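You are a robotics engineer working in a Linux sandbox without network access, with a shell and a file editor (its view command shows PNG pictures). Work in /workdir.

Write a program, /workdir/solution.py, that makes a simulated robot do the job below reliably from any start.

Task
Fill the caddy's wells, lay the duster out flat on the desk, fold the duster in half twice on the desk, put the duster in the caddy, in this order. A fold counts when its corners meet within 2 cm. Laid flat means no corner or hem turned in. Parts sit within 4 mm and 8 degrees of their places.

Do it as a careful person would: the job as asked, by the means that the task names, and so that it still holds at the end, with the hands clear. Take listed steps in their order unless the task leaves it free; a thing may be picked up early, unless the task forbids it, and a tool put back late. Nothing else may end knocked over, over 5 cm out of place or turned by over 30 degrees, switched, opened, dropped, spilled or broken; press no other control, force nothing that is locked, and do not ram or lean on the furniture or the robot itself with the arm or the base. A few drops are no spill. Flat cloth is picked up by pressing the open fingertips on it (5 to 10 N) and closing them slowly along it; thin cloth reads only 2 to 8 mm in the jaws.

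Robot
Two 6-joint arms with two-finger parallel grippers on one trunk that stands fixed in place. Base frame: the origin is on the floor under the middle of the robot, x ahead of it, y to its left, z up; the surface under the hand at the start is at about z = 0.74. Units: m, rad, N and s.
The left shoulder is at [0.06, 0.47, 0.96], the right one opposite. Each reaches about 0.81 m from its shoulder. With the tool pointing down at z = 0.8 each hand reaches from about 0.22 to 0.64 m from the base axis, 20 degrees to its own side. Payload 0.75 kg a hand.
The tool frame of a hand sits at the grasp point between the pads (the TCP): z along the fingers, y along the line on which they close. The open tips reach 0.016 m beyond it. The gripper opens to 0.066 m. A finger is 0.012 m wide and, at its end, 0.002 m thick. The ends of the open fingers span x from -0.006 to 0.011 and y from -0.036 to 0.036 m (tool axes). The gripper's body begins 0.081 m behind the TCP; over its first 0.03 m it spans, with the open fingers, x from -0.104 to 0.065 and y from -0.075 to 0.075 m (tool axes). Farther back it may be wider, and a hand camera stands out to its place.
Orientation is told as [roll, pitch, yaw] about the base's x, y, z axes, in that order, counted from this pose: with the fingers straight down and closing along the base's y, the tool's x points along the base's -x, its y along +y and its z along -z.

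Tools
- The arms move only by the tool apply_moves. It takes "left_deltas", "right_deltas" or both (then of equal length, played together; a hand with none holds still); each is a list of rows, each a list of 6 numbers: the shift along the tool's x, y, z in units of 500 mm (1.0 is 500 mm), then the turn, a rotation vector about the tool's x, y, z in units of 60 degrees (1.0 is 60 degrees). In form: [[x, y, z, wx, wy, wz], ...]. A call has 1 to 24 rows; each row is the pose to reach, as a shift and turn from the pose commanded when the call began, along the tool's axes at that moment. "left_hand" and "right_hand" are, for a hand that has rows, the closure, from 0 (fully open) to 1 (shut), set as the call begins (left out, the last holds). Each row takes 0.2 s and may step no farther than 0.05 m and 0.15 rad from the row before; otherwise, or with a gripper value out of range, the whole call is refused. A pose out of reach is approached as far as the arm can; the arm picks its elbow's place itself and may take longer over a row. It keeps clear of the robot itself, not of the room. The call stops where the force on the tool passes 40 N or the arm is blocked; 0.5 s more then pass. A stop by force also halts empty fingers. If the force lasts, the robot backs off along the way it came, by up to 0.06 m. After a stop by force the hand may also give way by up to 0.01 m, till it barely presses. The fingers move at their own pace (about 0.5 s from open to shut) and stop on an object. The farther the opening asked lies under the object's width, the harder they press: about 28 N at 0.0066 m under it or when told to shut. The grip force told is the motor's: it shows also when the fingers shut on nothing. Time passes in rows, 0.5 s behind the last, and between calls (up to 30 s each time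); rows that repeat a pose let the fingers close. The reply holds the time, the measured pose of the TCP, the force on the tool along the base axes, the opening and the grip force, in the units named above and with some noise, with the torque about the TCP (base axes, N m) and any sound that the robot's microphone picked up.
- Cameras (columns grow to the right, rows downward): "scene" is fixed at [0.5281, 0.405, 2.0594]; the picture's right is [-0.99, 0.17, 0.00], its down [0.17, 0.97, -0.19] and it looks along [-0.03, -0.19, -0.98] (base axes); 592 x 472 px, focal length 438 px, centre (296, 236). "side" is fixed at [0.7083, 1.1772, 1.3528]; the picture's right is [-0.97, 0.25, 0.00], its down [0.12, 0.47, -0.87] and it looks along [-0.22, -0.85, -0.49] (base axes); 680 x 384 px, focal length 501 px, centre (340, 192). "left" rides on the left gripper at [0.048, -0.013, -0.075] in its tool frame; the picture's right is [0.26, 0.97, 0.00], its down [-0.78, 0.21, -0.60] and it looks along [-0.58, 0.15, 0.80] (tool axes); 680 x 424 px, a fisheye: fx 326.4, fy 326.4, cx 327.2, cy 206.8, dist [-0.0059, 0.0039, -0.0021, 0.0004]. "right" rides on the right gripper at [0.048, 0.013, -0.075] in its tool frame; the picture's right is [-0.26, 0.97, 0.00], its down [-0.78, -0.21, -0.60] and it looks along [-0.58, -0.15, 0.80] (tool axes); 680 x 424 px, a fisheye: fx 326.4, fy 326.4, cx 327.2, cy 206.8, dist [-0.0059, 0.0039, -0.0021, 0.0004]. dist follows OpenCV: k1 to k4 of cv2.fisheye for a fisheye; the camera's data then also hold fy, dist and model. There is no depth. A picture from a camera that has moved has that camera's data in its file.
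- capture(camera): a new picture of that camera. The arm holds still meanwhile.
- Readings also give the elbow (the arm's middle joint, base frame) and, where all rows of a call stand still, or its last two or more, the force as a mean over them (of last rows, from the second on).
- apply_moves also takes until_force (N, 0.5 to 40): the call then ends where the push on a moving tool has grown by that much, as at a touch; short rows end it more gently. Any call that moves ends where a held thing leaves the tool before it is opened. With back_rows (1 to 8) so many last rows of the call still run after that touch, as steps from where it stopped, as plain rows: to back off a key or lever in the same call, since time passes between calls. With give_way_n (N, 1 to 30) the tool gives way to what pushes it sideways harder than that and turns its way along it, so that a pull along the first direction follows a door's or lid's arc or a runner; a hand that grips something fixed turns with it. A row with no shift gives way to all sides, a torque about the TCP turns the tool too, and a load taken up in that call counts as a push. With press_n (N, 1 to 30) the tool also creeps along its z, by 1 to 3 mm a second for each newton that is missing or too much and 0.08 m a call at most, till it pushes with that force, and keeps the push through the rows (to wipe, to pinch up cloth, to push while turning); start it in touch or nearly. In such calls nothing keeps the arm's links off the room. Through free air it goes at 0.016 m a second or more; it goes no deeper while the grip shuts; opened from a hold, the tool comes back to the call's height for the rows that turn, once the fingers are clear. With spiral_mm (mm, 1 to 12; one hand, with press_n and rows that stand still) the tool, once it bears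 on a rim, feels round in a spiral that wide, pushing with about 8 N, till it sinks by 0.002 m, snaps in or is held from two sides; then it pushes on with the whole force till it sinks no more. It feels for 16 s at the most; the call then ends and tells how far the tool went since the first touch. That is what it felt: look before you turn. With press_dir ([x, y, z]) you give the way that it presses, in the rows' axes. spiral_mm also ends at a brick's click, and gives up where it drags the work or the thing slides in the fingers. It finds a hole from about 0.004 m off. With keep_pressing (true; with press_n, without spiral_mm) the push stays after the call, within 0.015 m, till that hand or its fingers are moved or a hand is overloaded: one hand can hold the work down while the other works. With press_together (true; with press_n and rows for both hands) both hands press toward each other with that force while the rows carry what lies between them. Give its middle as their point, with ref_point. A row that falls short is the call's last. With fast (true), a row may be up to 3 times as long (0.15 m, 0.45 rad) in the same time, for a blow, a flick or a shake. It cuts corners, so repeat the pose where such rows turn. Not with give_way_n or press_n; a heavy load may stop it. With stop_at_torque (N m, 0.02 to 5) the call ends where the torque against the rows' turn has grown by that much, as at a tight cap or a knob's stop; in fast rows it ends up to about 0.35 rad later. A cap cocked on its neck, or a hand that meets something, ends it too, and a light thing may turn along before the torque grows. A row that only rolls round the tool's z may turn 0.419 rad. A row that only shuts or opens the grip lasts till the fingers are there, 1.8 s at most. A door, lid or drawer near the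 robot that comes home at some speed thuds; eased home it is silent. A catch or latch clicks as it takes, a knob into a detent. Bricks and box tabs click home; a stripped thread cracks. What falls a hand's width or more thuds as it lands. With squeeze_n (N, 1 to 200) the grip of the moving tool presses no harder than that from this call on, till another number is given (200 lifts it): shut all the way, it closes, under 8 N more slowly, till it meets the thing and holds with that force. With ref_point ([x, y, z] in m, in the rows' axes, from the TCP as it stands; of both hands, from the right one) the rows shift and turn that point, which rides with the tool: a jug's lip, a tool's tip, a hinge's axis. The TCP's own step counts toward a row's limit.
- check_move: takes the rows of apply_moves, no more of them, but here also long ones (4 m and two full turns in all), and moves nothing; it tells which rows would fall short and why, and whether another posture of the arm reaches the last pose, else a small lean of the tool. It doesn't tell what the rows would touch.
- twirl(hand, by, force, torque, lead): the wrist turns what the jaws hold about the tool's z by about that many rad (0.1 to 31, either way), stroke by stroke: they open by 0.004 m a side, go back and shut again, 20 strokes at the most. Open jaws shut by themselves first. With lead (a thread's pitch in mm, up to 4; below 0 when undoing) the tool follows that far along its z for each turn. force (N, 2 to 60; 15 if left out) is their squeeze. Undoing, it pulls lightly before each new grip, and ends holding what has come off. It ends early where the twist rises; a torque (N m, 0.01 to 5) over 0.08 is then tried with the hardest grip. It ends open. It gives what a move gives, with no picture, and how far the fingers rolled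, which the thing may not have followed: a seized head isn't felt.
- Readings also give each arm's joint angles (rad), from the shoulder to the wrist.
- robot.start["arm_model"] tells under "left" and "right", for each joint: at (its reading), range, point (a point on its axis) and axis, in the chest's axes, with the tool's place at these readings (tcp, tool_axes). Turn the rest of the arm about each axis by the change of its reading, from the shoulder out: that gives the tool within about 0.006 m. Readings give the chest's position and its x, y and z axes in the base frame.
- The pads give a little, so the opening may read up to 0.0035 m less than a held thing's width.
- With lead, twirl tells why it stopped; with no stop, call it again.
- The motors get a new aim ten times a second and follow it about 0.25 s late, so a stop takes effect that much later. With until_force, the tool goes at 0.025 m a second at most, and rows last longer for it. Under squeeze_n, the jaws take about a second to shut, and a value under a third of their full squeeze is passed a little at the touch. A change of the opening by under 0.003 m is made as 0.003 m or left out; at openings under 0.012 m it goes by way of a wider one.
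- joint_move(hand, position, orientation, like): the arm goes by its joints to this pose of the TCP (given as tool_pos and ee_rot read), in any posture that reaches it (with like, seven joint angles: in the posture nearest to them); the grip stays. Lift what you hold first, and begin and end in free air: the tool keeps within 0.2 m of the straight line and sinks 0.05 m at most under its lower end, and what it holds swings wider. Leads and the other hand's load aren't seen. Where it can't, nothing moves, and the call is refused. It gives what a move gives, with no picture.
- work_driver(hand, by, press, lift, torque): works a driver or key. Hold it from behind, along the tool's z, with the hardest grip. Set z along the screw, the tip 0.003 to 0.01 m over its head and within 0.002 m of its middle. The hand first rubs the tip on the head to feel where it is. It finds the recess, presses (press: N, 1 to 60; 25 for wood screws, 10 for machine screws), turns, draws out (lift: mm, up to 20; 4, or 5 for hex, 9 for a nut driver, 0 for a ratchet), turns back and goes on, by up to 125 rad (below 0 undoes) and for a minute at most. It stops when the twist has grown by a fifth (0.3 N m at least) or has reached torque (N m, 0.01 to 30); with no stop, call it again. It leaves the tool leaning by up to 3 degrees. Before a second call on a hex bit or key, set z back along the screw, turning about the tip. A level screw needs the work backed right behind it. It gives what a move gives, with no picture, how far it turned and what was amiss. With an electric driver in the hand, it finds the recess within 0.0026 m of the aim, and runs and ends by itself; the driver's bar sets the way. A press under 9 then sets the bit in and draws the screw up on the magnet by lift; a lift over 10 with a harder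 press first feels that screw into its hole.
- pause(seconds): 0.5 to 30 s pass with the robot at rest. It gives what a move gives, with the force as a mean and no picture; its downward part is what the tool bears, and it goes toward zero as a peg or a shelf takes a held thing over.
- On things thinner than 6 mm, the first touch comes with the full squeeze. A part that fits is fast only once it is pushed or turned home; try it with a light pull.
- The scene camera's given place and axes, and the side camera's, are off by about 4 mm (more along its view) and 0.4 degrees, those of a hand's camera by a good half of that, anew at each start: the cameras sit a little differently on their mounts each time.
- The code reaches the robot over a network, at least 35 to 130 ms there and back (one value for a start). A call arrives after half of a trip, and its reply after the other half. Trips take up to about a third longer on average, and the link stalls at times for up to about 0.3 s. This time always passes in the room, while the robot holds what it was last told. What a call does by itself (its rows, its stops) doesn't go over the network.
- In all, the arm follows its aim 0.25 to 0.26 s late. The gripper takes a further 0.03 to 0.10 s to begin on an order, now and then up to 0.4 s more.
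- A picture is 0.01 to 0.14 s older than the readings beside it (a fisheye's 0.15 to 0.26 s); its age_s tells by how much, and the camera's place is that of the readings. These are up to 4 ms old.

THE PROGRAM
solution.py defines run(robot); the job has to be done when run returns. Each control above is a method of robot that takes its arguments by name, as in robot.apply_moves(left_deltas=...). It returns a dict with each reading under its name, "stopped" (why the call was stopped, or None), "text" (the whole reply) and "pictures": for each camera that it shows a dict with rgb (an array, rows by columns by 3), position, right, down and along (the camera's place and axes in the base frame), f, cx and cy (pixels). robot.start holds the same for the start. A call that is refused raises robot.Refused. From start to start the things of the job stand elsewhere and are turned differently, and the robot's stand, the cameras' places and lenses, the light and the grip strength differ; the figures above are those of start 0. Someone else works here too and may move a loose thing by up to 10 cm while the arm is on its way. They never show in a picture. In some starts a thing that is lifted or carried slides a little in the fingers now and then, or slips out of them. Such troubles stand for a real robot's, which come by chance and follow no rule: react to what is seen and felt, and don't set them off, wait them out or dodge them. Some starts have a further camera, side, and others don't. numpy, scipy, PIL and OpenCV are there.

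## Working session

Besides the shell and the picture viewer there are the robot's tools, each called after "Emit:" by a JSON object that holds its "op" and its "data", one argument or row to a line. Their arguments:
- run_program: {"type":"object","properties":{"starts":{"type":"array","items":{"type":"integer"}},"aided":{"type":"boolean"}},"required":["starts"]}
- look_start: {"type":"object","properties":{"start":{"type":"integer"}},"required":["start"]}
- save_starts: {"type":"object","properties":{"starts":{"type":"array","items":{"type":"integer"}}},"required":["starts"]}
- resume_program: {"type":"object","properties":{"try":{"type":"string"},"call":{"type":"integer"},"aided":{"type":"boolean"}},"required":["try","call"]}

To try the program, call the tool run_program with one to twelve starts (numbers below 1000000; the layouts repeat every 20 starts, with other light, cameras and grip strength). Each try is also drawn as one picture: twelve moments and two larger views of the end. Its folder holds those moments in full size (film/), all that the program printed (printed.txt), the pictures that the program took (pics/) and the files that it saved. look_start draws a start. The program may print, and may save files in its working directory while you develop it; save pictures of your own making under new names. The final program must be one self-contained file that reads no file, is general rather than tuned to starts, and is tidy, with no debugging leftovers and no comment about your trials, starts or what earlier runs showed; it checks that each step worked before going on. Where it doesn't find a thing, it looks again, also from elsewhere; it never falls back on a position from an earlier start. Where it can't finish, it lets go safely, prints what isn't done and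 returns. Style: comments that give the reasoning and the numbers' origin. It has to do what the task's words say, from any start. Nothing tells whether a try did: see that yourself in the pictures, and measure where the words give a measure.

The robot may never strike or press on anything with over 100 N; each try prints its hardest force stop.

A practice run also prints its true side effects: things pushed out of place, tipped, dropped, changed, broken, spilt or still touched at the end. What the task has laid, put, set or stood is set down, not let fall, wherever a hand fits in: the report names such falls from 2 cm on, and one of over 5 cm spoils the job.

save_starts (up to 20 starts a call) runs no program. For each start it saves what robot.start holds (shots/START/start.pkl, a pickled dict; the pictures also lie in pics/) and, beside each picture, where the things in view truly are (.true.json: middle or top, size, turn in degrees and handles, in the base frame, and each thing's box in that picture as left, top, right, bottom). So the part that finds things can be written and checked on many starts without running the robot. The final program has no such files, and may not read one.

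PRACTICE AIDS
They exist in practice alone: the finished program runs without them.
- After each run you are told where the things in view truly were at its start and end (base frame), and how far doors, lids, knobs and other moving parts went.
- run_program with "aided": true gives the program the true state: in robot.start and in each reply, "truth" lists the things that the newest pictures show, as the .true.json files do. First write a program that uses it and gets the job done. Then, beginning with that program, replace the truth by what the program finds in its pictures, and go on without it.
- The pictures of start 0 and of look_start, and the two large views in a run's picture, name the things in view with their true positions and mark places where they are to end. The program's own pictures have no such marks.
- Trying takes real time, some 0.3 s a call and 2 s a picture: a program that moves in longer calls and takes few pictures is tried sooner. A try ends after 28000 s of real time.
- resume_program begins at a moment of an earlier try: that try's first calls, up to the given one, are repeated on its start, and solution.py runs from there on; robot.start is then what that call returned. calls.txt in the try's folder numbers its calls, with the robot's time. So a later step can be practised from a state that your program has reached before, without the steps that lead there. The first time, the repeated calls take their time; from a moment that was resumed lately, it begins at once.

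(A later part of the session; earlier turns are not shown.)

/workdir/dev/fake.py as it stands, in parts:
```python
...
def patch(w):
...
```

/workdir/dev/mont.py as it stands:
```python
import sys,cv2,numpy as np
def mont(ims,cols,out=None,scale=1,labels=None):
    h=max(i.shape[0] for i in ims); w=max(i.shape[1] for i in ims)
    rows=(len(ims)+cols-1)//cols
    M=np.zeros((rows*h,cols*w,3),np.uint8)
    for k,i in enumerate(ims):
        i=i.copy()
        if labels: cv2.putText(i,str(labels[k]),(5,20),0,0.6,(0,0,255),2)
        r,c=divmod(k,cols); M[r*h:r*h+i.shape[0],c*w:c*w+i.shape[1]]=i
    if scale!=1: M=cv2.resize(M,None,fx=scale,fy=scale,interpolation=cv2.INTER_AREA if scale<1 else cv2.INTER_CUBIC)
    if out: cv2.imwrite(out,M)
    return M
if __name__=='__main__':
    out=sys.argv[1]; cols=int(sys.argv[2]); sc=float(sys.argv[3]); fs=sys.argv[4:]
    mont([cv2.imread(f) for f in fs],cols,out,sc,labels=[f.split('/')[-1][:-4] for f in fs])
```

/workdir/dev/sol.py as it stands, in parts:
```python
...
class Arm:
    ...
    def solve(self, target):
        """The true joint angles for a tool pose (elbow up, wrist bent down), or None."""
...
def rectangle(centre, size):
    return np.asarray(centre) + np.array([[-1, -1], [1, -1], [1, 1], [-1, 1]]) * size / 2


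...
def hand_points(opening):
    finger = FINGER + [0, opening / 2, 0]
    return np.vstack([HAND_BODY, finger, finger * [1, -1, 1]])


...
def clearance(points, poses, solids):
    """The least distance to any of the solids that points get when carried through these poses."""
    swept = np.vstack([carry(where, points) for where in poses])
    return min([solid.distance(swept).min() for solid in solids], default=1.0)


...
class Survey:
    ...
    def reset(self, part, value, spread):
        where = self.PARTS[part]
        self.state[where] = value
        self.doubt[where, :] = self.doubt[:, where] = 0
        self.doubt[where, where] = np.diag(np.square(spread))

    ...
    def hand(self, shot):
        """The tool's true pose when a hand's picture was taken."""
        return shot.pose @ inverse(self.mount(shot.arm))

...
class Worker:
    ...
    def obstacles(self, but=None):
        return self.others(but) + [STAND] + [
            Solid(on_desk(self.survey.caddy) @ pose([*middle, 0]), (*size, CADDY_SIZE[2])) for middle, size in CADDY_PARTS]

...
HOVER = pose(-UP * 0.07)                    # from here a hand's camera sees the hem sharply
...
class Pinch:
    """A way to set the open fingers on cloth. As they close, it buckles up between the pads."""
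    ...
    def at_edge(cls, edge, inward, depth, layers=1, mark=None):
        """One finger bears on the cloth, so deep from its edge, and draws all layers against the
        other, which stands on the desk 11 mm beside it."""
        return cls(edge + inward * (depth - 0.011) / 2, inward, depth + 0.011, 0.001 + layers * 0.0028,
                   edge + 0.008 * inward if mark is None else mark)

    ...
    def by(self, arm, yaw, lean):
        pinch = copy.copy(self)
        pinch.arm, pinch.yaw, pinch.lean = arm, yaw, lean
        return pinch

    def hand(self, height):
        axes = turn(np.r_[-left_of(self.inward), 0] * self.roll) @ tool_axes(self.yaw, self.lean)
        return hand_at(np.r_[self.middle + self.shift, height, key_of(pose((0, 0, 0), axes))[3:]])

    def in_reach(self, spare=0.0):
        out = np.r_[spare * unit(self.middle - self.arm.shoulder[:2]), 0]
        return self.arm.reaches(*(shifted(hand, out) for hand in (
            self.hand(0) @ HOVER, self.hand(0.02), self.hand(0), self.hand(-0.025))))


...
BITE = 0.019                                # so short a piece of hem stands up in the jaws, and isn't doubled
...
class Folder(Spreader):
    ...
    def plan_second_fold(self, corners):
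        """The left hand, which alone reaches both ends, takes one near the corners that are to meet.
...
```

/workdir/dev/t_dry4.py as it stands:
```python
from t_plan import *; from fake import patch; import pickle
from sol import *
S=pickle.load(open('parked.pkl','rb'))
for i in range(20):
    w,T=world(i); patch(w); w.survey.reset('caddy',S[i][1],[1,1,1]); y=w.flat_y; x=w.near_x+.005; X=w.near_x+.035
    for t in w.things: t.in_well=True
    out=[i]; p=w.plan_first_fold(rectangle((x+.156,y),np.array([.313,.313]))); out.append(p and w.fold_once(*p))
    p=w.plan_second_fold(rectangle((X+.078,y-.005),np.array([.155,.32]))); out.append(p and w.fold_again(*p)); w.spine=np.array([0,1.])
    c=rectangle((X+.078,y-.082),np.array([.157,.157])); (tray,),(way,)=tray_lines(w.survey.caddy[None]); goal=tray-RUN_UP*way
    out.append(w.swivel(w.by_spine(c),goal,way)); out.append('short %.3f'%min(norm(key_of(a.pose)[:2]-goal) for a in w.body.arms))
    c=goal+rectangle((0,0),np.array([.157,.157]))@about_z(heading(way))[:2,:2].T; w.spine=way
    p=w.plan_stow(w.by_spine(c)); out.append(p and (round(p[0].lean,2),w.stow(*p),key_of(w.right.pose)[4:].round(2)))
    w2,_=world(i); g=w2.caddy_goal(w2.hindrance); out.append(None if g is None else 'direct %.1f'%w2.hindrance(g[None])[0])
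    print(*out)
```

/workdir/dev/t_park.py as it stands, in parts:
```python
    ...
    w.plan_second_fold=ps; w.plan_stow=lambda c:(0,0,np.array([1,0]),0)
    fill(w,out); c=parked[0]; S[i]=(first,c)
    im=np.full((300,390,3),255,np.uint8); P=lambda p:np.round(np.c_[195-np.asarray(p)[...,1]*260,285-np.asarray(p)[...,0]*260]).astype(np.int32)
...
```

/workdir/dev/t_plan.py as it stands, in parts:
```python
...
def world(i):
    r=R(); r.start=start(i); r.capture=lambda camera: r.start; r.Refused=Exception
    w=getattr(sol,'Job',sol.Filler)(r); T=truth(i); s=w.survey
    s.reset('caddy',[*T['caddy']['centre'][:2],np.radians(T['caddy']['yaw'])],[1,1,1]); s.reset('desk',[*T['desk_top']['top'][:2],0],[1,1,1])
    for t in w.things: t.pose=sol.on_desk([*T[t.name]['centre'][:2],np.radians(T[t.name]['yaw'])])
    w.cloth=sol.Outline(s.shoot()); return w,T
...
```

```bash
cd /workdir && cat src/60_caddy.py src/50_worker.py
```

```text
# ---------------------------------------------------------------------------------------------
# Shifting the caddy. Its wells may lie beyond the arms' reach, and it may stand where the hands
# need room for the duster. It is slid by a wall of its tray, and put back in the end.
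# ---------------------------------------------------------------------------------------------
WALL_GRIPS = ([(x, -0.1363, 0.0) for x in (-0.07, 0, 0.07)]         # x, y and the wall's heading
              + [(x, y, np.pi / 2) for x in (-0.1233, 0.1233) for y in (-0.09, -0.04, 0.005)])
WALL_OPENING = 0.032
RUN_UP = 0.265                              # from the folded duster's middle to the tray's
EASY_REACH = 0.6                            # from the shoulder, with the fingers straight down


def spots_of(places, points):
    """Where points of the caddy are when it stands at each of these (x, y, yaw)."""
    spots = np.exp(1j * places[:, 2:]) * (np.asarray(points) @ [1, 1j])
    return np.stack([spots.real, spots.imag], -1) + places[:, None, :2]


def room_at(places, points):
    """How far the nearest of these points is from the caddy at each of these places."""
    local = ((points @ [1, 1j]) - (places[:, :2] @ [1, 1j])[:, None]) * np.exp(-1j * places[:, 2:])
    out = np.abs(np.stack([local.real, local.imag], -1)) - CADDY_SIZE[:2] / 2
    return (norm(np.maximum(out, 0)) + np.minimum(out.max(-1), 0)).min(1)


def tray_lines(places):
    """The tray's middle, and the way along its length that leads to the right."""
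    ways = toward(places[:, 2]).T
    return spots_of(places, [TRAY_MIDDLE])[:, 0], ways * np.where(ways[:, 1:] < 0, 1, -1)


class Porter(Worker):
    @property
    def flat_y(self):
        """The duster is laid out where both hands reach it, with room for the caddy on its right."""
        return np.clip(self.survey.desk[1] - DESK_SIZE[1] / 2 + 0.46, 0.125, 0.17)

    @property
    def near_x(self):
        """The flat duster's near hem, with room before it for a finger on the desk, and for a hand."""
        return max(self.survey.desk[0] - DESK_SIZE[0] / 2 + 0.03, 0.32)

    def caddy_goal(self, cost_of):
        """The best place that the caddy can be slid to without touching anything (or None).

        A cost of 1 is worth 0.1 m or 45 degrees of sliding, and so is sliding it at all.
        """
        now, desk = self.survey.caddy, self.survey.desk
        moves = lattice((-20, -20, -18), (20, 20, 18), 1) * [0.02, 0.02, np.pi / 18]
        corners = spots_of(now + moves, rectangle((0, 0), CADDY_SIZE[:2])) - desk[:2]
        # It may jut out a little over the desk's right end; the wall behind it mustn't touch.
        fits = ((corners > -DESK_SIZE / 2 - [0, 0.07]) & (corners < DESK_SIZE / 2 - 0.01)).all((1, 2))
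        fits &= corners[..., 0].min(1) + desk[0] > STAND_FRONT + 0.03
        fits &= self.holdable(now + moves, [self.right], EASY_REACH - 0.015)
        cost = cost_of(now + moves) + np.where(
            moves.any(1), np.where(fits, 1, np.inf) + norm(moves[:, :2]) / 0.1 + np.abs(moves[:, 2]) / 0.8, 0)
        order = np.argsort(cost)[:min(4000, np.isfinite(cost).sum())]
        points = [thing.filling(thing.pose)[:, :2] for thing in self.others() if not thing.in_well]
        points = np.vstack(points + [self.cloth.points[::10] if self.cloth.found else np.zeros((1, 2))])
        points = np.unique(np.round(points / 0.008), axis=0) * 0.008
        if not len(order):
            return None
        # It strays by up to 2 cm from its way, so nothing may come nearer than it is or than that.
        ways = [now + part * moves[order] for part in np.linspace(0, 1, 13)]
        room = np.min([np.where(self.holdable(places, self.body.arms, EASY_REACH + 0.04 * (k < 5)),
                                room_at(places, points), -1) for k, places in enumerate(ways)], 0)
        room[~moves[order].any(1)] = 1
        cost = cost[order] + np.where(room < min(0.02, room_at(now[None], points)[0] - 0.002), np.inf,
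                                      np.maximum(0.045 - room, 0) / 0.025)
        return now + moves[order[cost.argmin()]] if np.isfinite(cost.min()) else None

    @staticmethod
    def holdable(places, arms, reach):
        grips = spots_of(places, np.array(WALL_GRIPS)[:, :2])
        return np.min([norm(grips - arm.shoulder[:2]).min(1) for arm in arms], 0) < reach

    def hindrance(self, places):
        """The cost of having the caddy at these places while the hands work on the duster.

        The hands need room beside its right hem, and more where they lean over: at the far corner
        and at the end of the second fold. The filled wells stand higher than the tray. The folded
        duster is to be drawn into the tray along its length, from a place within reach.
        """
        right = self.flat_y - DUSTER_SIDE / 2
        hem = lattice((0.28, right), (0.7, right + 0.2), 0.04)
        corner, fold = np.array([[0.56, right - 0.04]]), np.array([[0.41, right - 0.11]])
        wells = spots_of(places, [middle for middle, _ in WELLS.values()])
        tray, way = tray_lines(places)
        start, end = tray - RUN_UP * way, norm(tray + 0.06 * way - self.right.shoulder[:2])
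        lacks = [(0.055 - room_at(places, hem)) / 0.006, (0.08 - room_at(places, corner)) / 0.04,
                 (wells[..., 1].max(1) - right + 0.145) / 0.012, (0.16 - norm(wells - corner).min(1)) / 0.03,
                 np.minimum(np.maximum(0.04 - room_at(places, fold), 0.1 - norm(wells - fold).min(1)) / 0.03, 1),
                 (end - 0.52) / 0.03, (end - 0.57) / 0.01, (0.3 - end) / 0.02,
                 (start[:, 0] - 0.5) / 0.015, (self.near_x + 0.04 - start[:, 0]) / 0.01, (way[:, 1] + 0.6) / 0.03,
                 -desk_margin(self.survey.desk, wells.mean(1)) / 0.005]     # it might tip off the desk
        return np.maximum(lacks, 0).sum(0)

    def make_room(self):
        """Shift the caddy if that pays. Tells whether it did."""
        now = self.survey.caddy
        goal = self.caddy_goal(self.hindrance) if self.hindrance(now[None])[0] > 1.5 else None
        if goal is None or np.all(goal == now):
            return False
        self.slide_caddy(goal)
        return True

    def wall_grip(self, places):
        """The arm and the grip (in the caddy's frame) that last longest along these places."""
        move, options = places[-1] - places[0], []
        twist = 0.7 * np.clip(move[2] / 0.3, -1, 1)
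        things = [(thing.in_well, thing) for thing in self.others()]
        for arm, (x, y, along), flip, lean in itertools.product(
                self.body.arms, WALL_GRIPS, (0, np.pi), (0, 0.25, -0.25, 0.5, -0.5)):
            grip = pose([x, y, CADDY_SIZE[2] - 0.003], tool_axes(along + flip, lean))
            first = on_desk(places[0]) @ grip
            if not arm.reaches(shifted(first, UP * 0.05), first):
                continue
            count, last = 0, first
            for place in places:
                hands = [twisted(on_desk(place) @ grip, twist * part) for part in (0, 1)]
                back = on_desk(self.survey.caddy) @ inverse(on_desk(place))     # for what rides along
                points = hand_points(WALL_OPENING)
                if not arm.reaches(last, *hands) or clearance(points, hands, [STAND]) < 0.01 or any(
                        clearance(points, [back @ hand if rides else hand for hand in hands], [thing]) < 0.008
                        for rides, thing in things):
                    break
                count, last = count + 1, hands[0]
            # The grip is little more than a pivot: it does best in line with the way, and pulling.
            lever = about_z(places[0][2])[:2, :2] @ [x, y]
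            strain = abs(lever @ left_of(move)) * 30 - lever @ move[:2] * 10
            options.append((-count + abs(lean) + strain + 0.3 * (lean < 0), count, arm, grip))
        options = [option for option in options if option[1] > 1]
        return min(options, key=lambda option: option[0])[1:] if options else None

    def route(self, goal):
        """The places on the way to a goal. If the hands can't pass the caddy on along the straight
        way, and nothing is left on the desk, the way is bowed toward the robot."""
        now = self.survey.caddy
        move = goal - now
        clear = all(thing.in_well for thing in self.things) and self.lies_in_tray()
        for bow in (0, 0.04, 0.08, 0.12, 0) if clear else (0,):
            count = int(np.ceil(max((norm(move[:2]) + bow) / 0.03, abs(move[2]) / 0.17))) + 1
            places = rest = np.array([now + part * move - [bow * np.sin(np.pi * part), 0, 0]
                                      for part in np.linspace(0, 1, count)])
            while clear and len(rest) > 1 and (choice := self.wall_grip(rest)):
                rest = rest[choice[0] - 1:]
            if len(rest) == 1:
                break
        return places

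    def lies_on_caddy(self):
        """Whether any of the duster does."""
        return self.cloth.found and room_at(self.survey.caddy[None], self.cloth.points)[0] < -0.01

    def lies_in_tray(self):
        """Whether all of the duster does."""
        if not self.cloth.found:
            return False
        spots = (self.cloth.points - self.survey.caddy[:2]) @ about_z(self.survey.caddy[2])[:2, :2]
        return np.all(np.abs(spots - TRAY_MIDDLE) < TRAY_SIZE / 2 + 0.004)

    def stroke(self, goal):
        """Slide the caddy toward a place as far as one grip allows."""
        now, places = self.survey.caddy, self.route(goal)
        choice = self.wall_grip(places)
        if choice is None:
            raise Trouble("no hand can take hold of the caddy")
        count, arm, grip = choice
        self.body.grip({arm: WALL_OPENING})
        self.travel(arm, shifted(on_desk(now) @ grip, UP * 0.05))
        if not self.see_caddy(arm, 0.004).fitted or norm(self.survey.caddy - now) > 0.06:
            return
        self.body.settle({arm: shifted(on_desk(self.survey.caddy) @ grip, UP * 0.025)}, 0.002)
        self.body.go({arm: on_desk(self.survey.caddy) @ grip}, step=0.015, rest=1)
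        if arm.pose[2, 3] < RIM_Z + 0.006:  # else a finger has come down on the wall
            self.body.grip({arm: 0}, rows=2, squeeze_n=200)
            self.drag_caddy(arm, grip, list(places[1:count]) + [places[count - 1]] * 3)
        self.body.grip({arm: WALL_OPENING})
        self.rise(arm, RIM_Z + 0.06)

    def drag_caddy(self, arm, grip, places):
        """The pads are narrow, so the caddy turns only once the hand is twisted well ahead of it."""
        twist, along = 0.0, unit(np.cross(UP, grip[:3, 1]))
        for place in places:
            hand = twisted(on_desk(place) @ grip, twist)
            if not arm.reaches(arm.pose, hand) or arm.width < 0.001:
                return
            stopped = self.body.go({arm: hand}, step=0.015, rest=1)
            # Guess its place from where the hand is, and let the scene camera correct that.
            yaw = place[2] - 0.3 * (place[2] - self.survey.caddy[2])
            self.survey.reset("caddy", np.r_[(arm.pose[:3, 3] - about_z(yaw) @ grip[:3, 3])[:2], yaw],
                              [0.01, 0.01, 0.1])
            shot = self.survey.shoot()
            shot.hide(self.others())
            if not self.survey.fit(shot, 12) or (stopped and "force" in stopped):
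                return
            slid = carry(inverse(on_desk(self.survey.caddy)), arm.pose[:3, 3]) - grip[:3, 3]
            miss = wrap(place[2] - self.survey.caddy[2])
            if norm(slid) > 0.025 or abs(miss) > 0.35 or (np.all(place == places[-1]) and abs(miss) < 0.035):
                return
            place_along = along * (slid @ along)
            grip, twist = shifted(grip, 0.7 * place_along), np.clip(twist + 1.2 * miss, -0.9, 0.9)

    def slide_caddy(self, goal, within=0.012):
        """The goal's yaw tells the way round. Tells whether the caddy got there."""
        turned_so_far = self.survey.caddy[2]
        for strokes in range(8):
            turned_so_far += wrap(self.survey.caddy[2] - turned_so_far)
            move = np.r_[goal[:2] - self.survey.caddy[:2], goal[2] - turned_so_far]
            there = norm(move[:2]) < within and abs(move[2]) < 6 * within
            if there or strokes == 7:
                return there
            self.stroke(self.survey.caddy + move)
            self.overview()


def twisted(where, angle):
    return pose(where[:3, 3], about_z(angle) @ where[:3, :3])


# ---------------------------------------------------------------------------------------------
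# Getting about and looking
# ---------------------------------------------------------------------------------------------
CLEAR_Z = 0.93                              # empty fingers pass over the tallest thing (0.86) here


class Worker:
    def __init__(self, robot):
        self.body = Body(robot)
        self.survey = Survey(self.body)
        self.left, self.right = self.body.arms
        self.things = the_things()
        self.cloth = None                   # the duster's outline, as last seen
        self.home = None                    # where the caddy was found

    def well(self, thing):
        """The pose that a thing has in its well."""
        return on_desk(self.survey.caddy) @ pose([*WELLS[thing.name][0], CADDY_FLOOR])

    def others(self, but=None):
        """The things whose places are known; those in wells go with the caddy."""
        for thing in self.things:
            if thing.in_well and thing is not but:
                thing.pose = self.well(thing)
        return [thing for thing in self.things if thing is not but and thing.pose is not None]

    def obstacles(self, but=None):
        return self.others(but) + [STAND] + [
            Solid(on_desk(self.survey.caddy) @ pose([*middle, 0]), (*size, CADDY_SIZE[2])) for middle, size in CADDY_PARTS]

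    def rise(self, arm, z=CLEAR_Z):
        """Go straight up. If the robot is in its own way, go by the joints, and end upright."""
        target = arm.over(arm.pose, z)
        if arm.pose[2, 3] < z - 0.015 and (target is None or self.body.go({arm: target}, step=0.04)):
            place = arm.pose[:3, 3]
            targets = [arm.over(pose(place, tool_axes(yaw)), z)
                       for yaw in (heading(-arm.pose[:3, 0]), heading(place - arm.shoulder))]
            for target in targets:
                if target is not None and arm.pose[2, 3] < z - 0.03:
                    self.body.swing(arm, target)

    def travel(self, arm, target, alone=True):
        """Take an empty hand to a pose, over everything on the desk."""
        if alone:
            self.park(self.left if arm is self.right else self.right)
        over = arm.over(target, CLEAR_Z)
        self.rise(arm)
        self.body.swing(arm, target if over is None else over)
        self.body.go({arm: target}, rest=1)

    def park(self, *arms):
        """Fold the arms over the stand, where they hide nothing from the scene camera."""
        for arm in arms:
            home = pose([0.13, 0.23 * arm.side, 1.08], tool_axes(-2.2 * arm.side))
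            if gap(arm.pose, home)[0] > 0.05:
                self.rise(arm, 1.0)
                self.body.swing(arm, home)

    def gaze(self, arm, eye, target, yaw):
        """The tool pose that has its camera at eye and shows target just above the fingers."""
        axes = tool_axes(yaw)
        free_view = axes @ unit(np.array([-0.3, 0.08 * arm.side, 0.95]))
        sight = unit(np.asarray(target) - eye)
        axes = turn(unit(np.cross(free_view, sight)) * np.arccos(free_view @ sight)) @ axes
        return pose(eye - axes @ self.survey.mounts[arm][:3, 3], axes)

    def look(self, arm, target, back, height, yaw, reach=12, with_caddy=False):
        """Take a picture of a point with a hand's camera, from so far back toward the shoulder
        (more, if the arm needs it) and so high over it. Yaw counts from the arm's own heading."""
        out = heading(np.asarray(target) - arm.shoulder)
        for more in np.arange(0, 0.7, 0.02):
            eye = target + np.r_[-(back + more) * toward(out), height]
            view = self.gaze(arm, eye, target, out + yaw)
            if arm.reaches(view):
                break
        self.travel(arm, view)
        shot = self.survey.shoot(arm)
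        shot.hide(self.others())
        shot.fitted = self.survey.fit(shot, reach, with_caddy)
        return shot

    def see_caddy(self, arm, doubt):
        """Take a hand's picture and fit the caddy to it, which may be off by about doubt."""
        shot = self.survey.shoot(arm)
        shot.hide(self.others())
        self.survey.loosen(doubt)
        shot.fitted = self.survey.fit(shot, 12, least=0.7)
        if not shot.fitted:
            self.survey.loosen(0.005)
            shot.fitted = any(self.survey.fit(shot, reach, least=least)
                              for reach, least in ((30, 0.7), (12, 0.42), (30, 0.42)))
        return shot

    def overview(self):
        """With the arms out of the way, see where the caddy and the duster are now."""
        self.park(self.left, self.right)
        shot = self.survey.shoot()
        shot.hide([thing for thing in self.others() if thing.in_well])
        for doubt, reach in ((0.003, 6), (0.02, 12)):
            self.survey.loosen(doubt)
            if self.survey.fit(shot, reach, least=0.7):
                break
        else:
            self.find_caddy()
        shot.hide([])
        self.cloth = Outline(shot)
        return shot

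    def find_caddy(self):
        """Find the caddy anew, with nothing taken for granted about its place."""
        self.park(self.left, self.right)
        for _ in range(3):
            if self.survey.find_caddy(self.survey.shoot()):
                return
        raise Trouble("the caddy isn't to be seen")

    def calibrate(self):
        """Show the caddy and the desk's edges to each hand from postures that differ in all joints."""
        self.park(self.left, self.right)
        self.survey.find_desk(self.survey.shoot())
        self.find_caddy()
        views = {self.right: ((0.12, 0.36, 0.0), (0.05, 0.3, 1.0), (0.28, 0.27, -0.2), (0.05, 0.3, -1.0)),
                 self.left: ((0.25, 0.38, 0.0), (0.3, 0.27, -0.5), (0.2, 0.3, 0.7))}
        for arm, looks in views.items():
            fitted = 0
            for back, height, yaw in looks:
                middle = np.r_[self.survey.caddy[:2], DESK_Z + CADDY_SIZE[2]]
                fitted += self.look(arm, middle, back, height, yaw, 20 if fitted else 45, True).fitted
            if fitted < 2:
                raise Trouble(f"the {arm.name} hand's camera doesn't make out the caddy")
            if arm is self.left:            # its own part of the desk, too
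                corner = carry(on_desk(self.survey.desk), DESK_CORNERS[3] + [0.15, -0.15, 0])
                self.look(arm, np.maximum(corner, [0.4, 0.45, 0]), 0.0, 0.36, 1.4, 20)
            self.park(arm)
        self.home = self.survey.caddy
```

```bash
cd /workdir/dev && cat t_plan.py; cat fake.py; ls -la parked.pkl
```

```text
from replay import *; import cv2,time; from truth import *
class R: pass
def world(i):
    r=R(); r.start=start(i); r.capture=lambda camera: r.start; r.Refused=Exception
    w=getattr(sol,'Job',sol.Filler)(r); T=truth(i); s=w.survey
    s.reset('caddy',[*T['caddy']['centre'][:2],np.radians(T['caddy']['yaw'])],[1,1,1]); s.reset('desk',[*T['desk_top']['top'][:2],0],[1,1,1])
    for t in w.things: t.pose=sol.on_desk([*T[t.name]['centre'][:2],np.radians(T[t.name]['yaw'])])
    w.cloth=sol.Outline(s.shoot()); return w,T
def slide(w,goal,out):
    s=w.survey; out.append('MOVE%s'%((goal-s.caddy)*[100,100,57.3]).round().astype(int).tolist())
    for k in range(5):
        now=s.caddy; move=goal-now
        if sol.norm(move)<1e-6: break
        places=w.route(goal); c=w.wall_grip(places)
        if c is None: out.append('NOGRIP'); return False
        out.append(c[1].name[0]+str(c[0])); s.reset('caddy',places[c[0]-1],[1,1,1])
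    return True
def fill(w,out):
    s=w.survey; limit=.645; placed=False; home=s.caddy
    for _ in range(12):
        if all(t.in_well for t in w.things): break
        goal=None if placed else w.filling_place(limit)
        if goal is not None:
            placed=True
            if np.any(goal!=s.caddy):
                if not slide(w,goal,out): return
                continue
        m=w.next_move()
        if not m: limit-=.025; placed=False; out.append('TIGHTEN'); continue
        t,p,well=m
        if well: out.append('%s:%s%d/%d'%(t.name[:3],p[0].name[0],np.degrees(np.arccos(-p[1][2,2])),p[2]*1000)); t.in_well=True
        else: out.append('STAGE %s:%s %s'%(t.name[:3],p[0].name[0],p[3][:2,3].round(2))); t.pose=p[3]
    goal=w.caddy_goal(w.hindrance) if w.hindrance(s.caddy[None])[0]>1.5 else s.caddy
    if goal is None: out.append('NOPARK'); return
    if np.any(goal!=s.caddy): slide(w,goal,out)
    tray=sol.carry(sol.on_desk(s.caddy),[*sol.TRAY_MIDDLE,0])[:2]-w.right.shoulder[:2]
    out.append('tray %.2f hind %.1f'%(sol.norm(tray),w.hindrance(s.caddy[None])[0]))
    w.parked=s.caddy.copy(); w.lies_in_tray=lambda: True
    if np.any(home!=s.caddy): slide(w,home,out)
if __name__=='__main__':
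  for i in range(20):
    w,T=world(i); out=[]; t0=time.time(); fill(w,out)
    print(i,*out,'%.0fs'%(time.time()-t0))
# a kinematic stand-in robot, to catch exceptions and unreachable poses without the simulator
from replay import *
from scipy.spatial.transform import Rotation
def patch(w):
    b=w.body
    def play(commands,openings=None,**k):
        for a,rows in commands.items():
            a.aim_joints=rows[-1]; a.aim=a.forward(rows[-1]); a.joints=getattr(a,'goal_joints',rows[-1]); a.read=a.forward(a.joints); a.force=np.array([0,0,11.])
            if openings and a in openings: a.width=max(openings[a],.003)
    def swing(a,t): play({a:a.commands([t])})
    b.play=play; b.swing=swing; w.look_closely=lambda *a,**k: np.zeros(2); w.give_up=lambda a: print('GIVEUP')
-rw-r--r-- 1 agent agent 2362 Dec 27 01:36 parked.pkl
```

```bash
cd /workdir/dev && sed -i 's/c=parked\[0\]/c=w.parked/' t_park.py && time python3 t_park.py && time python3 t_dry4.py && sed 's/^S=pickle/import sol; sol.FOLD_SIDE=1\nS=pickle/; s/w.spine=np.array(\[0,1.\])/w.spine=np.array([0,-1.])/; s/y-.082/y+.082/' t_dry4.py > /tmp/t_dry5.py && cp /tmp/t_dry5.py t_dry5.py && python3 t_dry5.py
```

```text
0 MOVE[0, -2, -20] r4 MOVE[-16, -6, -10] r7 tray 0.49 hind 0.0 MOVE[16, 8, 30] r7
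1 MOVE[-2, -14, -70] r9 tray 0.44 hind 0.0 MOVE[2, 14, 70] r9
2 MOVE[-4, 0, -60] r8 MOVE[-10, -16, -30] r8 tray 0.49 hind 0.0 MOVE[14, 16, 90] r11
3 STAGE pum:r [ 0.34 -0.03] STAGE dry:l [0.34 0.03] MOVE[0, -2, -90] r11 tray 0.43 hind 0.0 MOVE[0, 2, 90] r11
4 MOVE[-6, 0, 70] r9 tray 0.50 hind 0.0 MOVE[6, 0, -70] r9
5 MOVE[0, -18, -50] r7 tray 0.48 hind 0.0 MOVE[0, 18, 50] r7
6 MOVE[-8, -8, -20] r5 tray 0.46 hind 0.0 MOVE[8, 8, 20] r5
7 MOVE[-4, -8, -50] r7 MOVE[-16, -2, -10] r7 tray 0.49 hind 0.0 MOVE[20, 10, 60] r9
8 MOVE[-2, -6, -100] r12 MOVE[-10, -16, -20] r8 tray 0.50 hind 0.0 MOVE[12, 22, 120] r14
9 MOVE[0, 0, -30] r5 MOVE[-14, -8, -10] r7 tray 0.50 hind 0.1 MOVE[14, 8, 40] r7
10 MOVE[-6, -4, 40] r6 MOVE[-12, -6, 30] r6 tray 0.50 hind 0.0 MOVE[18, 10, -70] r9
11 MOVE[-8, -2, 70] r9 tray 0.49 hind 0.0 MOVE[8, 2, -70] r9
12 MOVE[-8, 0, -60] r8 MOVE[-12, -12, -20] r7 tray 0.50 hind 0.1 MOVE[20, 12, 80] r10
13 MOVE[0, 0, 70] r9 MOVE[-12, -8, 20] r6 tray 0.52 hind 0.0 MOVE[12, 8, -90] r11
14 MOVE[-4, -2, -70] r9 MOVE[-6, -24, -40] r10 tray 0.48 hind 0.0 MOVE[10, 26, 110] r13
15 MOVE[0, 0, 40] r6 STAGE dry:r [ 0.4 -0. ] MOVE[-6, 0, 60] r8 tray 0.51 hind 0.0 MOVE[6, 0, -100] r12
16 MOVE[6, -16, 70] r9 STAGE dry:l [0.34 0.03] MOVE[-22, -4, 20] r9 tray 0.45 hind 0.2 MOVE[16, 20, -90] r11
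17 MOVE[0, 2, 100] r12 MOVE[-16, -4, 30] r7 tray 0.51 hind 0.0 MOVE[16, 2, -130] r14 r2
18 MOVE[-6, -14, 0] l7 STAGE pum:l [0.29 0.06] MOVE[-6, -16, -20] r7 tray 0.50 hind 2.7 MOVE[12, 30, 20] r7 r3 l4
19 MOVE[-2, -2, 10] r3 MOVE[-8, -14, 20] r7 tray 0.51 hind 0.0 MOVE[10, 16, -30] r8
0 True None True short 0.158 None direct 2.0
1 True None True short 0.144 None direct 0.1
2 True None True short 0.149 None direct 0.2
3 True None True short 0.103 None direct 0.0
4 True None True short 0.144 None direct 0.0
5 True None True short 0.129 None direct 0.0
6 True None True short 0.233 None direct 0.0
7 True None True short 0.168 None direct 1.5
8 True None True short 0.145 None direct 0.0
9 True None True short 0.164 None direct 5.0
10 True None True short 0.128 None direct 0.1
11 True None True short 0.120 None direct 0.3
12 True None True short 0.147 None direct 1.8
13 True None True short 0.122 None direct 0.0
14 True None True short 0.083 None direct 11.4
15 True None True short 0.115 None direct 0.0
16 True None True short 0.086 None direct 9.6
17 True None True short 0.116 None direct 7.8
18 True None True short 0.043 None direct 5.0
19 True None True short 0.112 None direct 0.1
0 True None True short 0.094 None direct 2.0
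1 True None True short 0.181 None direct 0.1
2 True None True short 0.092 None direct 0.2
3 True None True short 0.157 None direct 0.0
4 True None True short 0.182 None direct 0.0
5 True None True short 0.173 None direct 0.0
6 True None True short 0.233 None direct 0.0
7 True None True short 0.097 None direct 1.5
8 True None True short 0.092 None direct 0.0
9 True None True short 0.194 None direct 5.0
10 True None True short 0.169 None direct 0.1
11 True None True short 0.165 None direct 0.3
12 True None True short 0.092 None direct 1.8
13 True None True short 0.164 None direct 0.0
14 True None True short 0.089 None direct 11.4
15 True None True short 0.161 None direct 0.0
16 True None True short 0.073 None direct 9.6
17 True None True short 0.161 None direct 7.8
18 True None True short 0.063 None direct 5.0
19 True None True short 0.161 None direct 0.1
real	2m3.486s
user	2m11.562s
sys	0m7.732s

real	0m30.822s
user	0m38.245s
sys	0m4.598s
```

```bash
cd /workdir/dev && cat > t_dry6.py <<'E'
from t_plan import *; from fake import patch; import pickle
from sol import *
import sol
S=pickle.load(open('parked.pkl','rb'))
for i in (0,5):
  for side in (-1,1):
    sol.FOLD_SIDE=side
    w,T=world(i); patch(w); w.survey.reset('caddy',S[i][1],[1,1,1]); y=w.flat_y; X=w.near_x+.035
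    for t in w.things: t.in_well=True
    corners=rectangle((X+.078,y-.005),np.array([.155,.32])); print(corners.round(3).tolist())
    pp=w.plan_pinch
    def spy(arm,ways,ahead=None,solids=()):
        r=pp(arm,ways,ahead,solids); p=ways[0][1]; print('pinch',p.middle,p.inward,ahead,r[0],r[1] and (r[1].yaw,r[1].lean)); return r
    w.plan_pinch=spy
    cw=w.cloth_ways
    def spy2(k,s,st):
        r=cw(k,s,st); print('ways',None if r is None else clearance(hand_points(.03),r[w.left],w.obstacles())); return r
    w.cloth_ways=spy2
    print(w.plan_second_fold(corners) is not None)
E
python3 t_dry6.py; cat ../src/20_arms.py | sed -n 1,140p
```

```text
[[0.356, -0.04], [0.51, -0.04], [0.51, 0.28], [0.356, 0.28]]
pinch [0.395 0.276] [ 0. -1.] [-0.04  0.  ] inf None
False
[[0.356, -0.04], [0.51, -0.04], [0.51, 0.28], [0.356, 0.28]]
pinch [ 0.395 -0.036] [-0.  1.] [-0.04  0.  ] inf None
False
[[0.356, -0.04], [0.51, -0.04], [0.51, 0.28], [0.356, 0.28]]
pinch [0.395 0.276] [ 0. -1.] [-0.04  0.  ] inf None
False
[[0.356, -0.04], [0.51, -0.04], [0.51, 0.28], [0.356, 0.28]]
pinch [ 0.395 -0.036] [-0.  1.] [-0.04  0.  ] inf None
False
# ---------------------------------------------------------------------------------------------
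# The arms. The links' lengths and the joints' ranges are those of robot.start["arm_model"].
# ---------------------------------------------------------------------------------------------
UPPER_ARM, UPPER_ARM_KINK, FOREARM, HAND_LENGTH = 0.3059, 0.1965, 0.3, 0.2
JOINT_LOW = np.array([-3.0, -1.75, 0.33, -2.95, -1.75, -2.95])   # the elbow stays a little bent
JOINT_HIGH = np.array([3.0, 1.17, 3.0, 2.95, 2.1, 2.95])
FULL_OPENING = 0.066
TIP_LENGTH = 0.016                          # from the TCP to the fingers' ends


class Arm:
    """One arm. Its joint angles are counted as the right arm's; the left one is its mirror."""

    def __init__(self, name):
        self.name = name
        self.side = 1 if name == "left" else -1
        self.signs = np.array([-self.side, 1, 1, -self.side, 1, -self.side])
        self.shoulder = np.array([0.06, 0.47 * self.side, 0.96])
        self.offsets = np.zeros(6)          # true minus read angles, found by the Survey
        self.aim = None                     # the pose that was last commanded
        self.aim_joints = None
        self.drift = np.zeros((2, 6))       # what lag() lacks, for falling and rising angles

    def note(self, reply):
        angles = np.array(reply[self.name + "_joint angles"])
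        self.joints = angles[[0, 1, 3, 4, 5, 6]] * self.signs
        axes = Rotation.from_euler("xyz", reply[self.name + "_ee_rot"]).as_matrix() @ DOWN_AXES
        self.read = pose(reply[self.name + "_tool_pos"], axes)
        self.width = reply[self.name + "_width"]
        self.force = np.array(reply[self.name + "_force"])

    def links(self, joints):
        """The elbow's place, the wrist's place and the tool's pose."""
        base = about_z(joints[0])
        forearm = base @ about_y(joints[1] + joints[2])
        axes = forearm @ about_z(joints[3]) @ about_y(joints[4]) @ about_z(joints[5])
        elbow = self.shoulder + UPPER_ARM * (base @ about_y(joints[1] + UPPER_ARM_KINK))[:, 2]
        wrist = elbow + FOREARM * forearm[:, 2]
        return elbow, wrist, pose(wrist + HAND_LENGTH * axes[:, 2], axes)

    def forward(self, joints):
        return self.links(joints)[2]

    def solve(self, target):
        """The true joint angles for a tool pose (elbow up, wrist bent down), or None."""
        reach = target[:3, 3] - HAND_LENGTH * target[:3, 2] - self.shoulder
        cosine = (reach @ reach - UPPER_ARM ** 2 - FOREARM ** 2) / (2 * UPPER_ARM * FOREARM)
        if abs(cosine) > 1:
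            return None
        bend = np.arccos(cosine)
        rise = np.arctan2(norm(reach[:2]), reach[2]) - np.arctan2(
            FOREARM * np.sin(bend), UPPER_ARM + FOREARM * cosine)
        wrist = (about_z(heading(reach)) @ about_y(rise + bend)).T @ target[:3, :3]
        joints = np.array([heading(reach), rise - UPPER_ARM_KINK, bend + UPPER_ARM_KINK,
                           heading(wrist[:, 2]), np.arccos(np.clip(wrist[2, 2], -1, 1)),
                           np.arctan2(wrist[2, 1], -wrist[2, 0])])
        read = joints - self.offsets
        return joints if np.all((read > JOINT_LOW) & (read < JOINT_HIGH)) else None

    def reaches(self, *targets):
        """Whether the arm can go through these poses with a spare bend in elbow and wrist."""
        last = None
        for target in targets:
            joints = self.solve(target)
            if joints is None or joints[2] < 0.48 or joints[4] < 0.3:
                return False
            if last is not None and np.abs(joints - last)[[3, 5]].max() > 2.2:
                return False                # the wrist would have to pass its end stop
            last = joints
        return True

    def over(self, target, z):
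        """That pose raised to z, and drawn in if the arm is too short for it there (or None)."""
        inward = np.r_[unit((self.shoulder - target[:3, 3])[:2]), 0]
        raised = (shifted(target, UP * max(z - target[2, 3], 0) + inward * draw)
                  for draw in np.arange(0, 0.15, 0.01))
        return next((where for where in raised if self.reaches(where)), None)

    def arc(self, a, b, step=0.03):
        """The poses from a (left out) to b when all joints turn evenly; all are in reach."""
        first, last = self.solve(a), self.solve(b)
        if first is None or last is None:
            return line(a, b, step)
        count = max(len(line(a, b, step)), int(np.abs(last - first).max() / 0.13) + 1)
        return [self.forward(joints) for joints in np.linspace(first, last, count + 1)[1:]]

    def correction(self, joints, offsets):
        """What turns a pose that is read at these angles into the true one."""
        return self.forward(joints + offsets) @ inverse(self.forward(joints))

    @property
    def pose(self):
        return self.correction(self.joints, self.offsets) @ self.read

    def lag(self, joints, way):
        """How far each joint rests from its command after turning this way (+1 or -1).

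        Measured in free air: the shoulder sags and sticks the more, the farther the wrist is out.
        """
        out = norm((self.links(joints)[1] - self.shoulder)[:2])
        falling = np.array([0.002, 0.004 + 0.085 * out, 0.013, 0.002, 0.006, 0.006])
        rising = np.array([-0.002, -0.017 + 0.05 * out, -0.0045, -0.002, -0.002, -0.006])
        return np.where(way > 0, rising + self.drift[1], falling + self.drift[0])

    def commands(self, path, dead=0.0008):
        """Joint commands, a row for each true pose, that lead each joint by its friction."""
        at = self.solve(self.pose)
        at = self.joints if at is None else at - self.offsets
        command, rows = self.aim_joints, []
        self.ways = np.zeros(6)
        for target in path:
            if target is not None:
                joints = self.solve(target)
                if joints is None:
                    raise Trouble(f"the {self.name} arm can't reach {target[:3, 3].round(2)}")
                joints = joints - self.offsets
                moves = np.abs(joints - at) > dead
                self.ways = np.where(moves, np.sign(joints - at), self.ways)
                command = np.where(moves, joints - self.lag(joints, joints - at), command)
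                at = np.where(moves, joints, at)
            rows.append(command)
        self.goal_joints = at
        return rows

    def learn(self):
        """After a move in free air, take up part of what each joint has missed its goal by."""
        at = self.solve(self.pose)
        if at is not None:
            miss = np.clip(at - self.offsets - self.goal_joints, -0.008, 0.008)
            for row, way in enumerate((-1, 1)):
                self.drift[row] += np.where(self.ways == way, 0.75 * miss, 0)
            self.drift = np.clip(self.drift, -0.02, 0.02)


class Body:
    """Moves the arms to true poses."""

    def __init__(self, robot):
        self.robot = robot
        self.left, self.right = Arm("left"), Arm("right")
```

```bash
cd /workdir/dev && cat > t_dry7.py <<'E'
from t_plan import *; from fake import patch; import pickle
from sol import *
w,T=world(0); arm=w.left
for edge,inw in (((.395,.28),(0,-1.)),((.395,-.04),(0,1.))):
  p=Pinch.at_edge(np.array(edge),np.array(inw),BITE,2)
  for yaw in (np.pi,0):
    for lean in (0,.2,-.2):
        q=p.by(arm,yaw,lean); j=arm.solve(q.hand(0)); print(edge,round(yaw,1),lean,q.in_reach(),q.in_reach(.006),None if j is None else j.round(2), round(clearance(hand_points(q.opening),[q.hand(0)@HOVER,q.hand(.02),q.hand(0)],w.obstacles()),3))
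E
python3 t_dry7.py; grep -n "def tool_axes" -A8 ../src/10_geometry.py; cat ../src/35_solids.py
```

```text
(0.395, 0.28) 3.1 0 False False None 0.09
(0.395, 0.28) 3.1 0.2 False False None 0.111
(0.395, 0.28) 3.1 -0.2 False False None 0.053
(0.395, 0.28) 0 0 True True [-0.41  0.49  2.03 -0.39  0.56 -0.08] 0.136
(0.395, 0.28) 0 0.2 False False [-0.46  0.43  2.19 -0.41  0.27 -0.11] 0.101
(0.395, 0.28) 0 -0.2 True True [-0.37  0.58  1.86 -0.37  0.85 -0.08] 0.154
(0.395, -0.04) 3.1 0 False False None 0.036
(0.395, -0.04) 3.1 0.2 False False None 0.036
(0.395, -0.04) 3.1 -0.2 False False None 0.041
(0.395, -0.04) 0 0 False False None 0.036
(0.395, -0.04) 0 0.2 False False None 0.039
(0.395, -0.04) 0 -0.2 False False None 0.037
59:def tool_axes(yaw, lean=0.0):
60-    """Fingers down, leaning their tips toward the heading yaw; they close across that heading."""
61-    return about_z(yaw) @ about_y(-lean) @ DOWN_AXES
62-
63-
64-def wrap(angle):
65-    return (angle + np.pi) % (2 * np.pi) - np.pi
66-
67-
# ---------------------------------------------------------------------------------------------
# Solids, for keeping the hands off what they aren't to touch
# ---------------------------------------------------------------------------------------------
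def lattice(low, high, step):
    """Points that fill a box, no farther apart than step."""
    marks = [np.linspace(a, b, int(np.ceil((b - a) / step)) + 1) for a, b in zip(low, high)]
    return np.array(list(itertools.product(*marks)))


# In the tool's frame: the fingers' rail, the block beside it, the camera, and the wrist's motors.
# The outer measures are the task's; their division was read from pictures of the hand.
HAND_BODY = np.vstack([lattice((-0.033, -0.078, -0.111), (0.033, 0.078, -0.081), 0.018),
                       lattice((-0.108, -0.026, -0.111), (-0.05, 0.026, -0.081), 0.018),
                       lattice((0.035, -0.032, -0.1), (0.066, 0.032, -0.068), 0.016),
                       lattice((-0.035, -0.035, -0.23), (0.035, 0.035, -0.13), 0.035)])
# A finger is a wedge, 12 by 2 mm at its end and about 40 by 42 mm at the rail.
FINGER = np.array([(x, y, TIP_LENGTH - back) for back in np.arange(0, 0.097, 0.008)
                   for x in (-0.006 - 0.1 * back, 0.006 + 0.2 * back) for y in (0, 0.002 + 0.42 * back)])


def hand_points(opening):
    finger = FINGER + [0, opening / 2, 0]
    return np.vstack([HAND_BODY, finger, finger * [1, -1, 1]])


class Solid:
    """A box or a cylinder. Its pose is that of its foot's middle."""

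    def __init__(self, where, size, is_round=False):
        self.pose, self.size, self.is_round = where, np.asarray(size, float), is_round

    def distance(self, points):
        out = np.abs(carry(inverse(self.pose), points) - UP * self.size[2] / 2)
        if self.is_round:
            out = np.stack([norm(out[..., :2]), 0 * out[..., 0], out[..., 2]], -1)
        out = out - self.size / 2
        return norm(np.maximum(out, 0)) + np.minimum(out.max(-1), 0)


def clearance(points, poses, solids):
    """The least distance to any of the solids that points get when carried through these poses."""
    swept = np.vstack([carry(where, points) for where in poses])
    return min([solid.distance(swept).min() for solid in solids], default=1.0)


# The slab that the arms are bolted to, with 5 mm to spare.
STAND = Solid(pose([-0.105, 0, 0.78]), (0.6, 1.4, 0.14))
DESK = Solid(pose([0.6, 0, 0]), (2, 3, DESK_Z))
```

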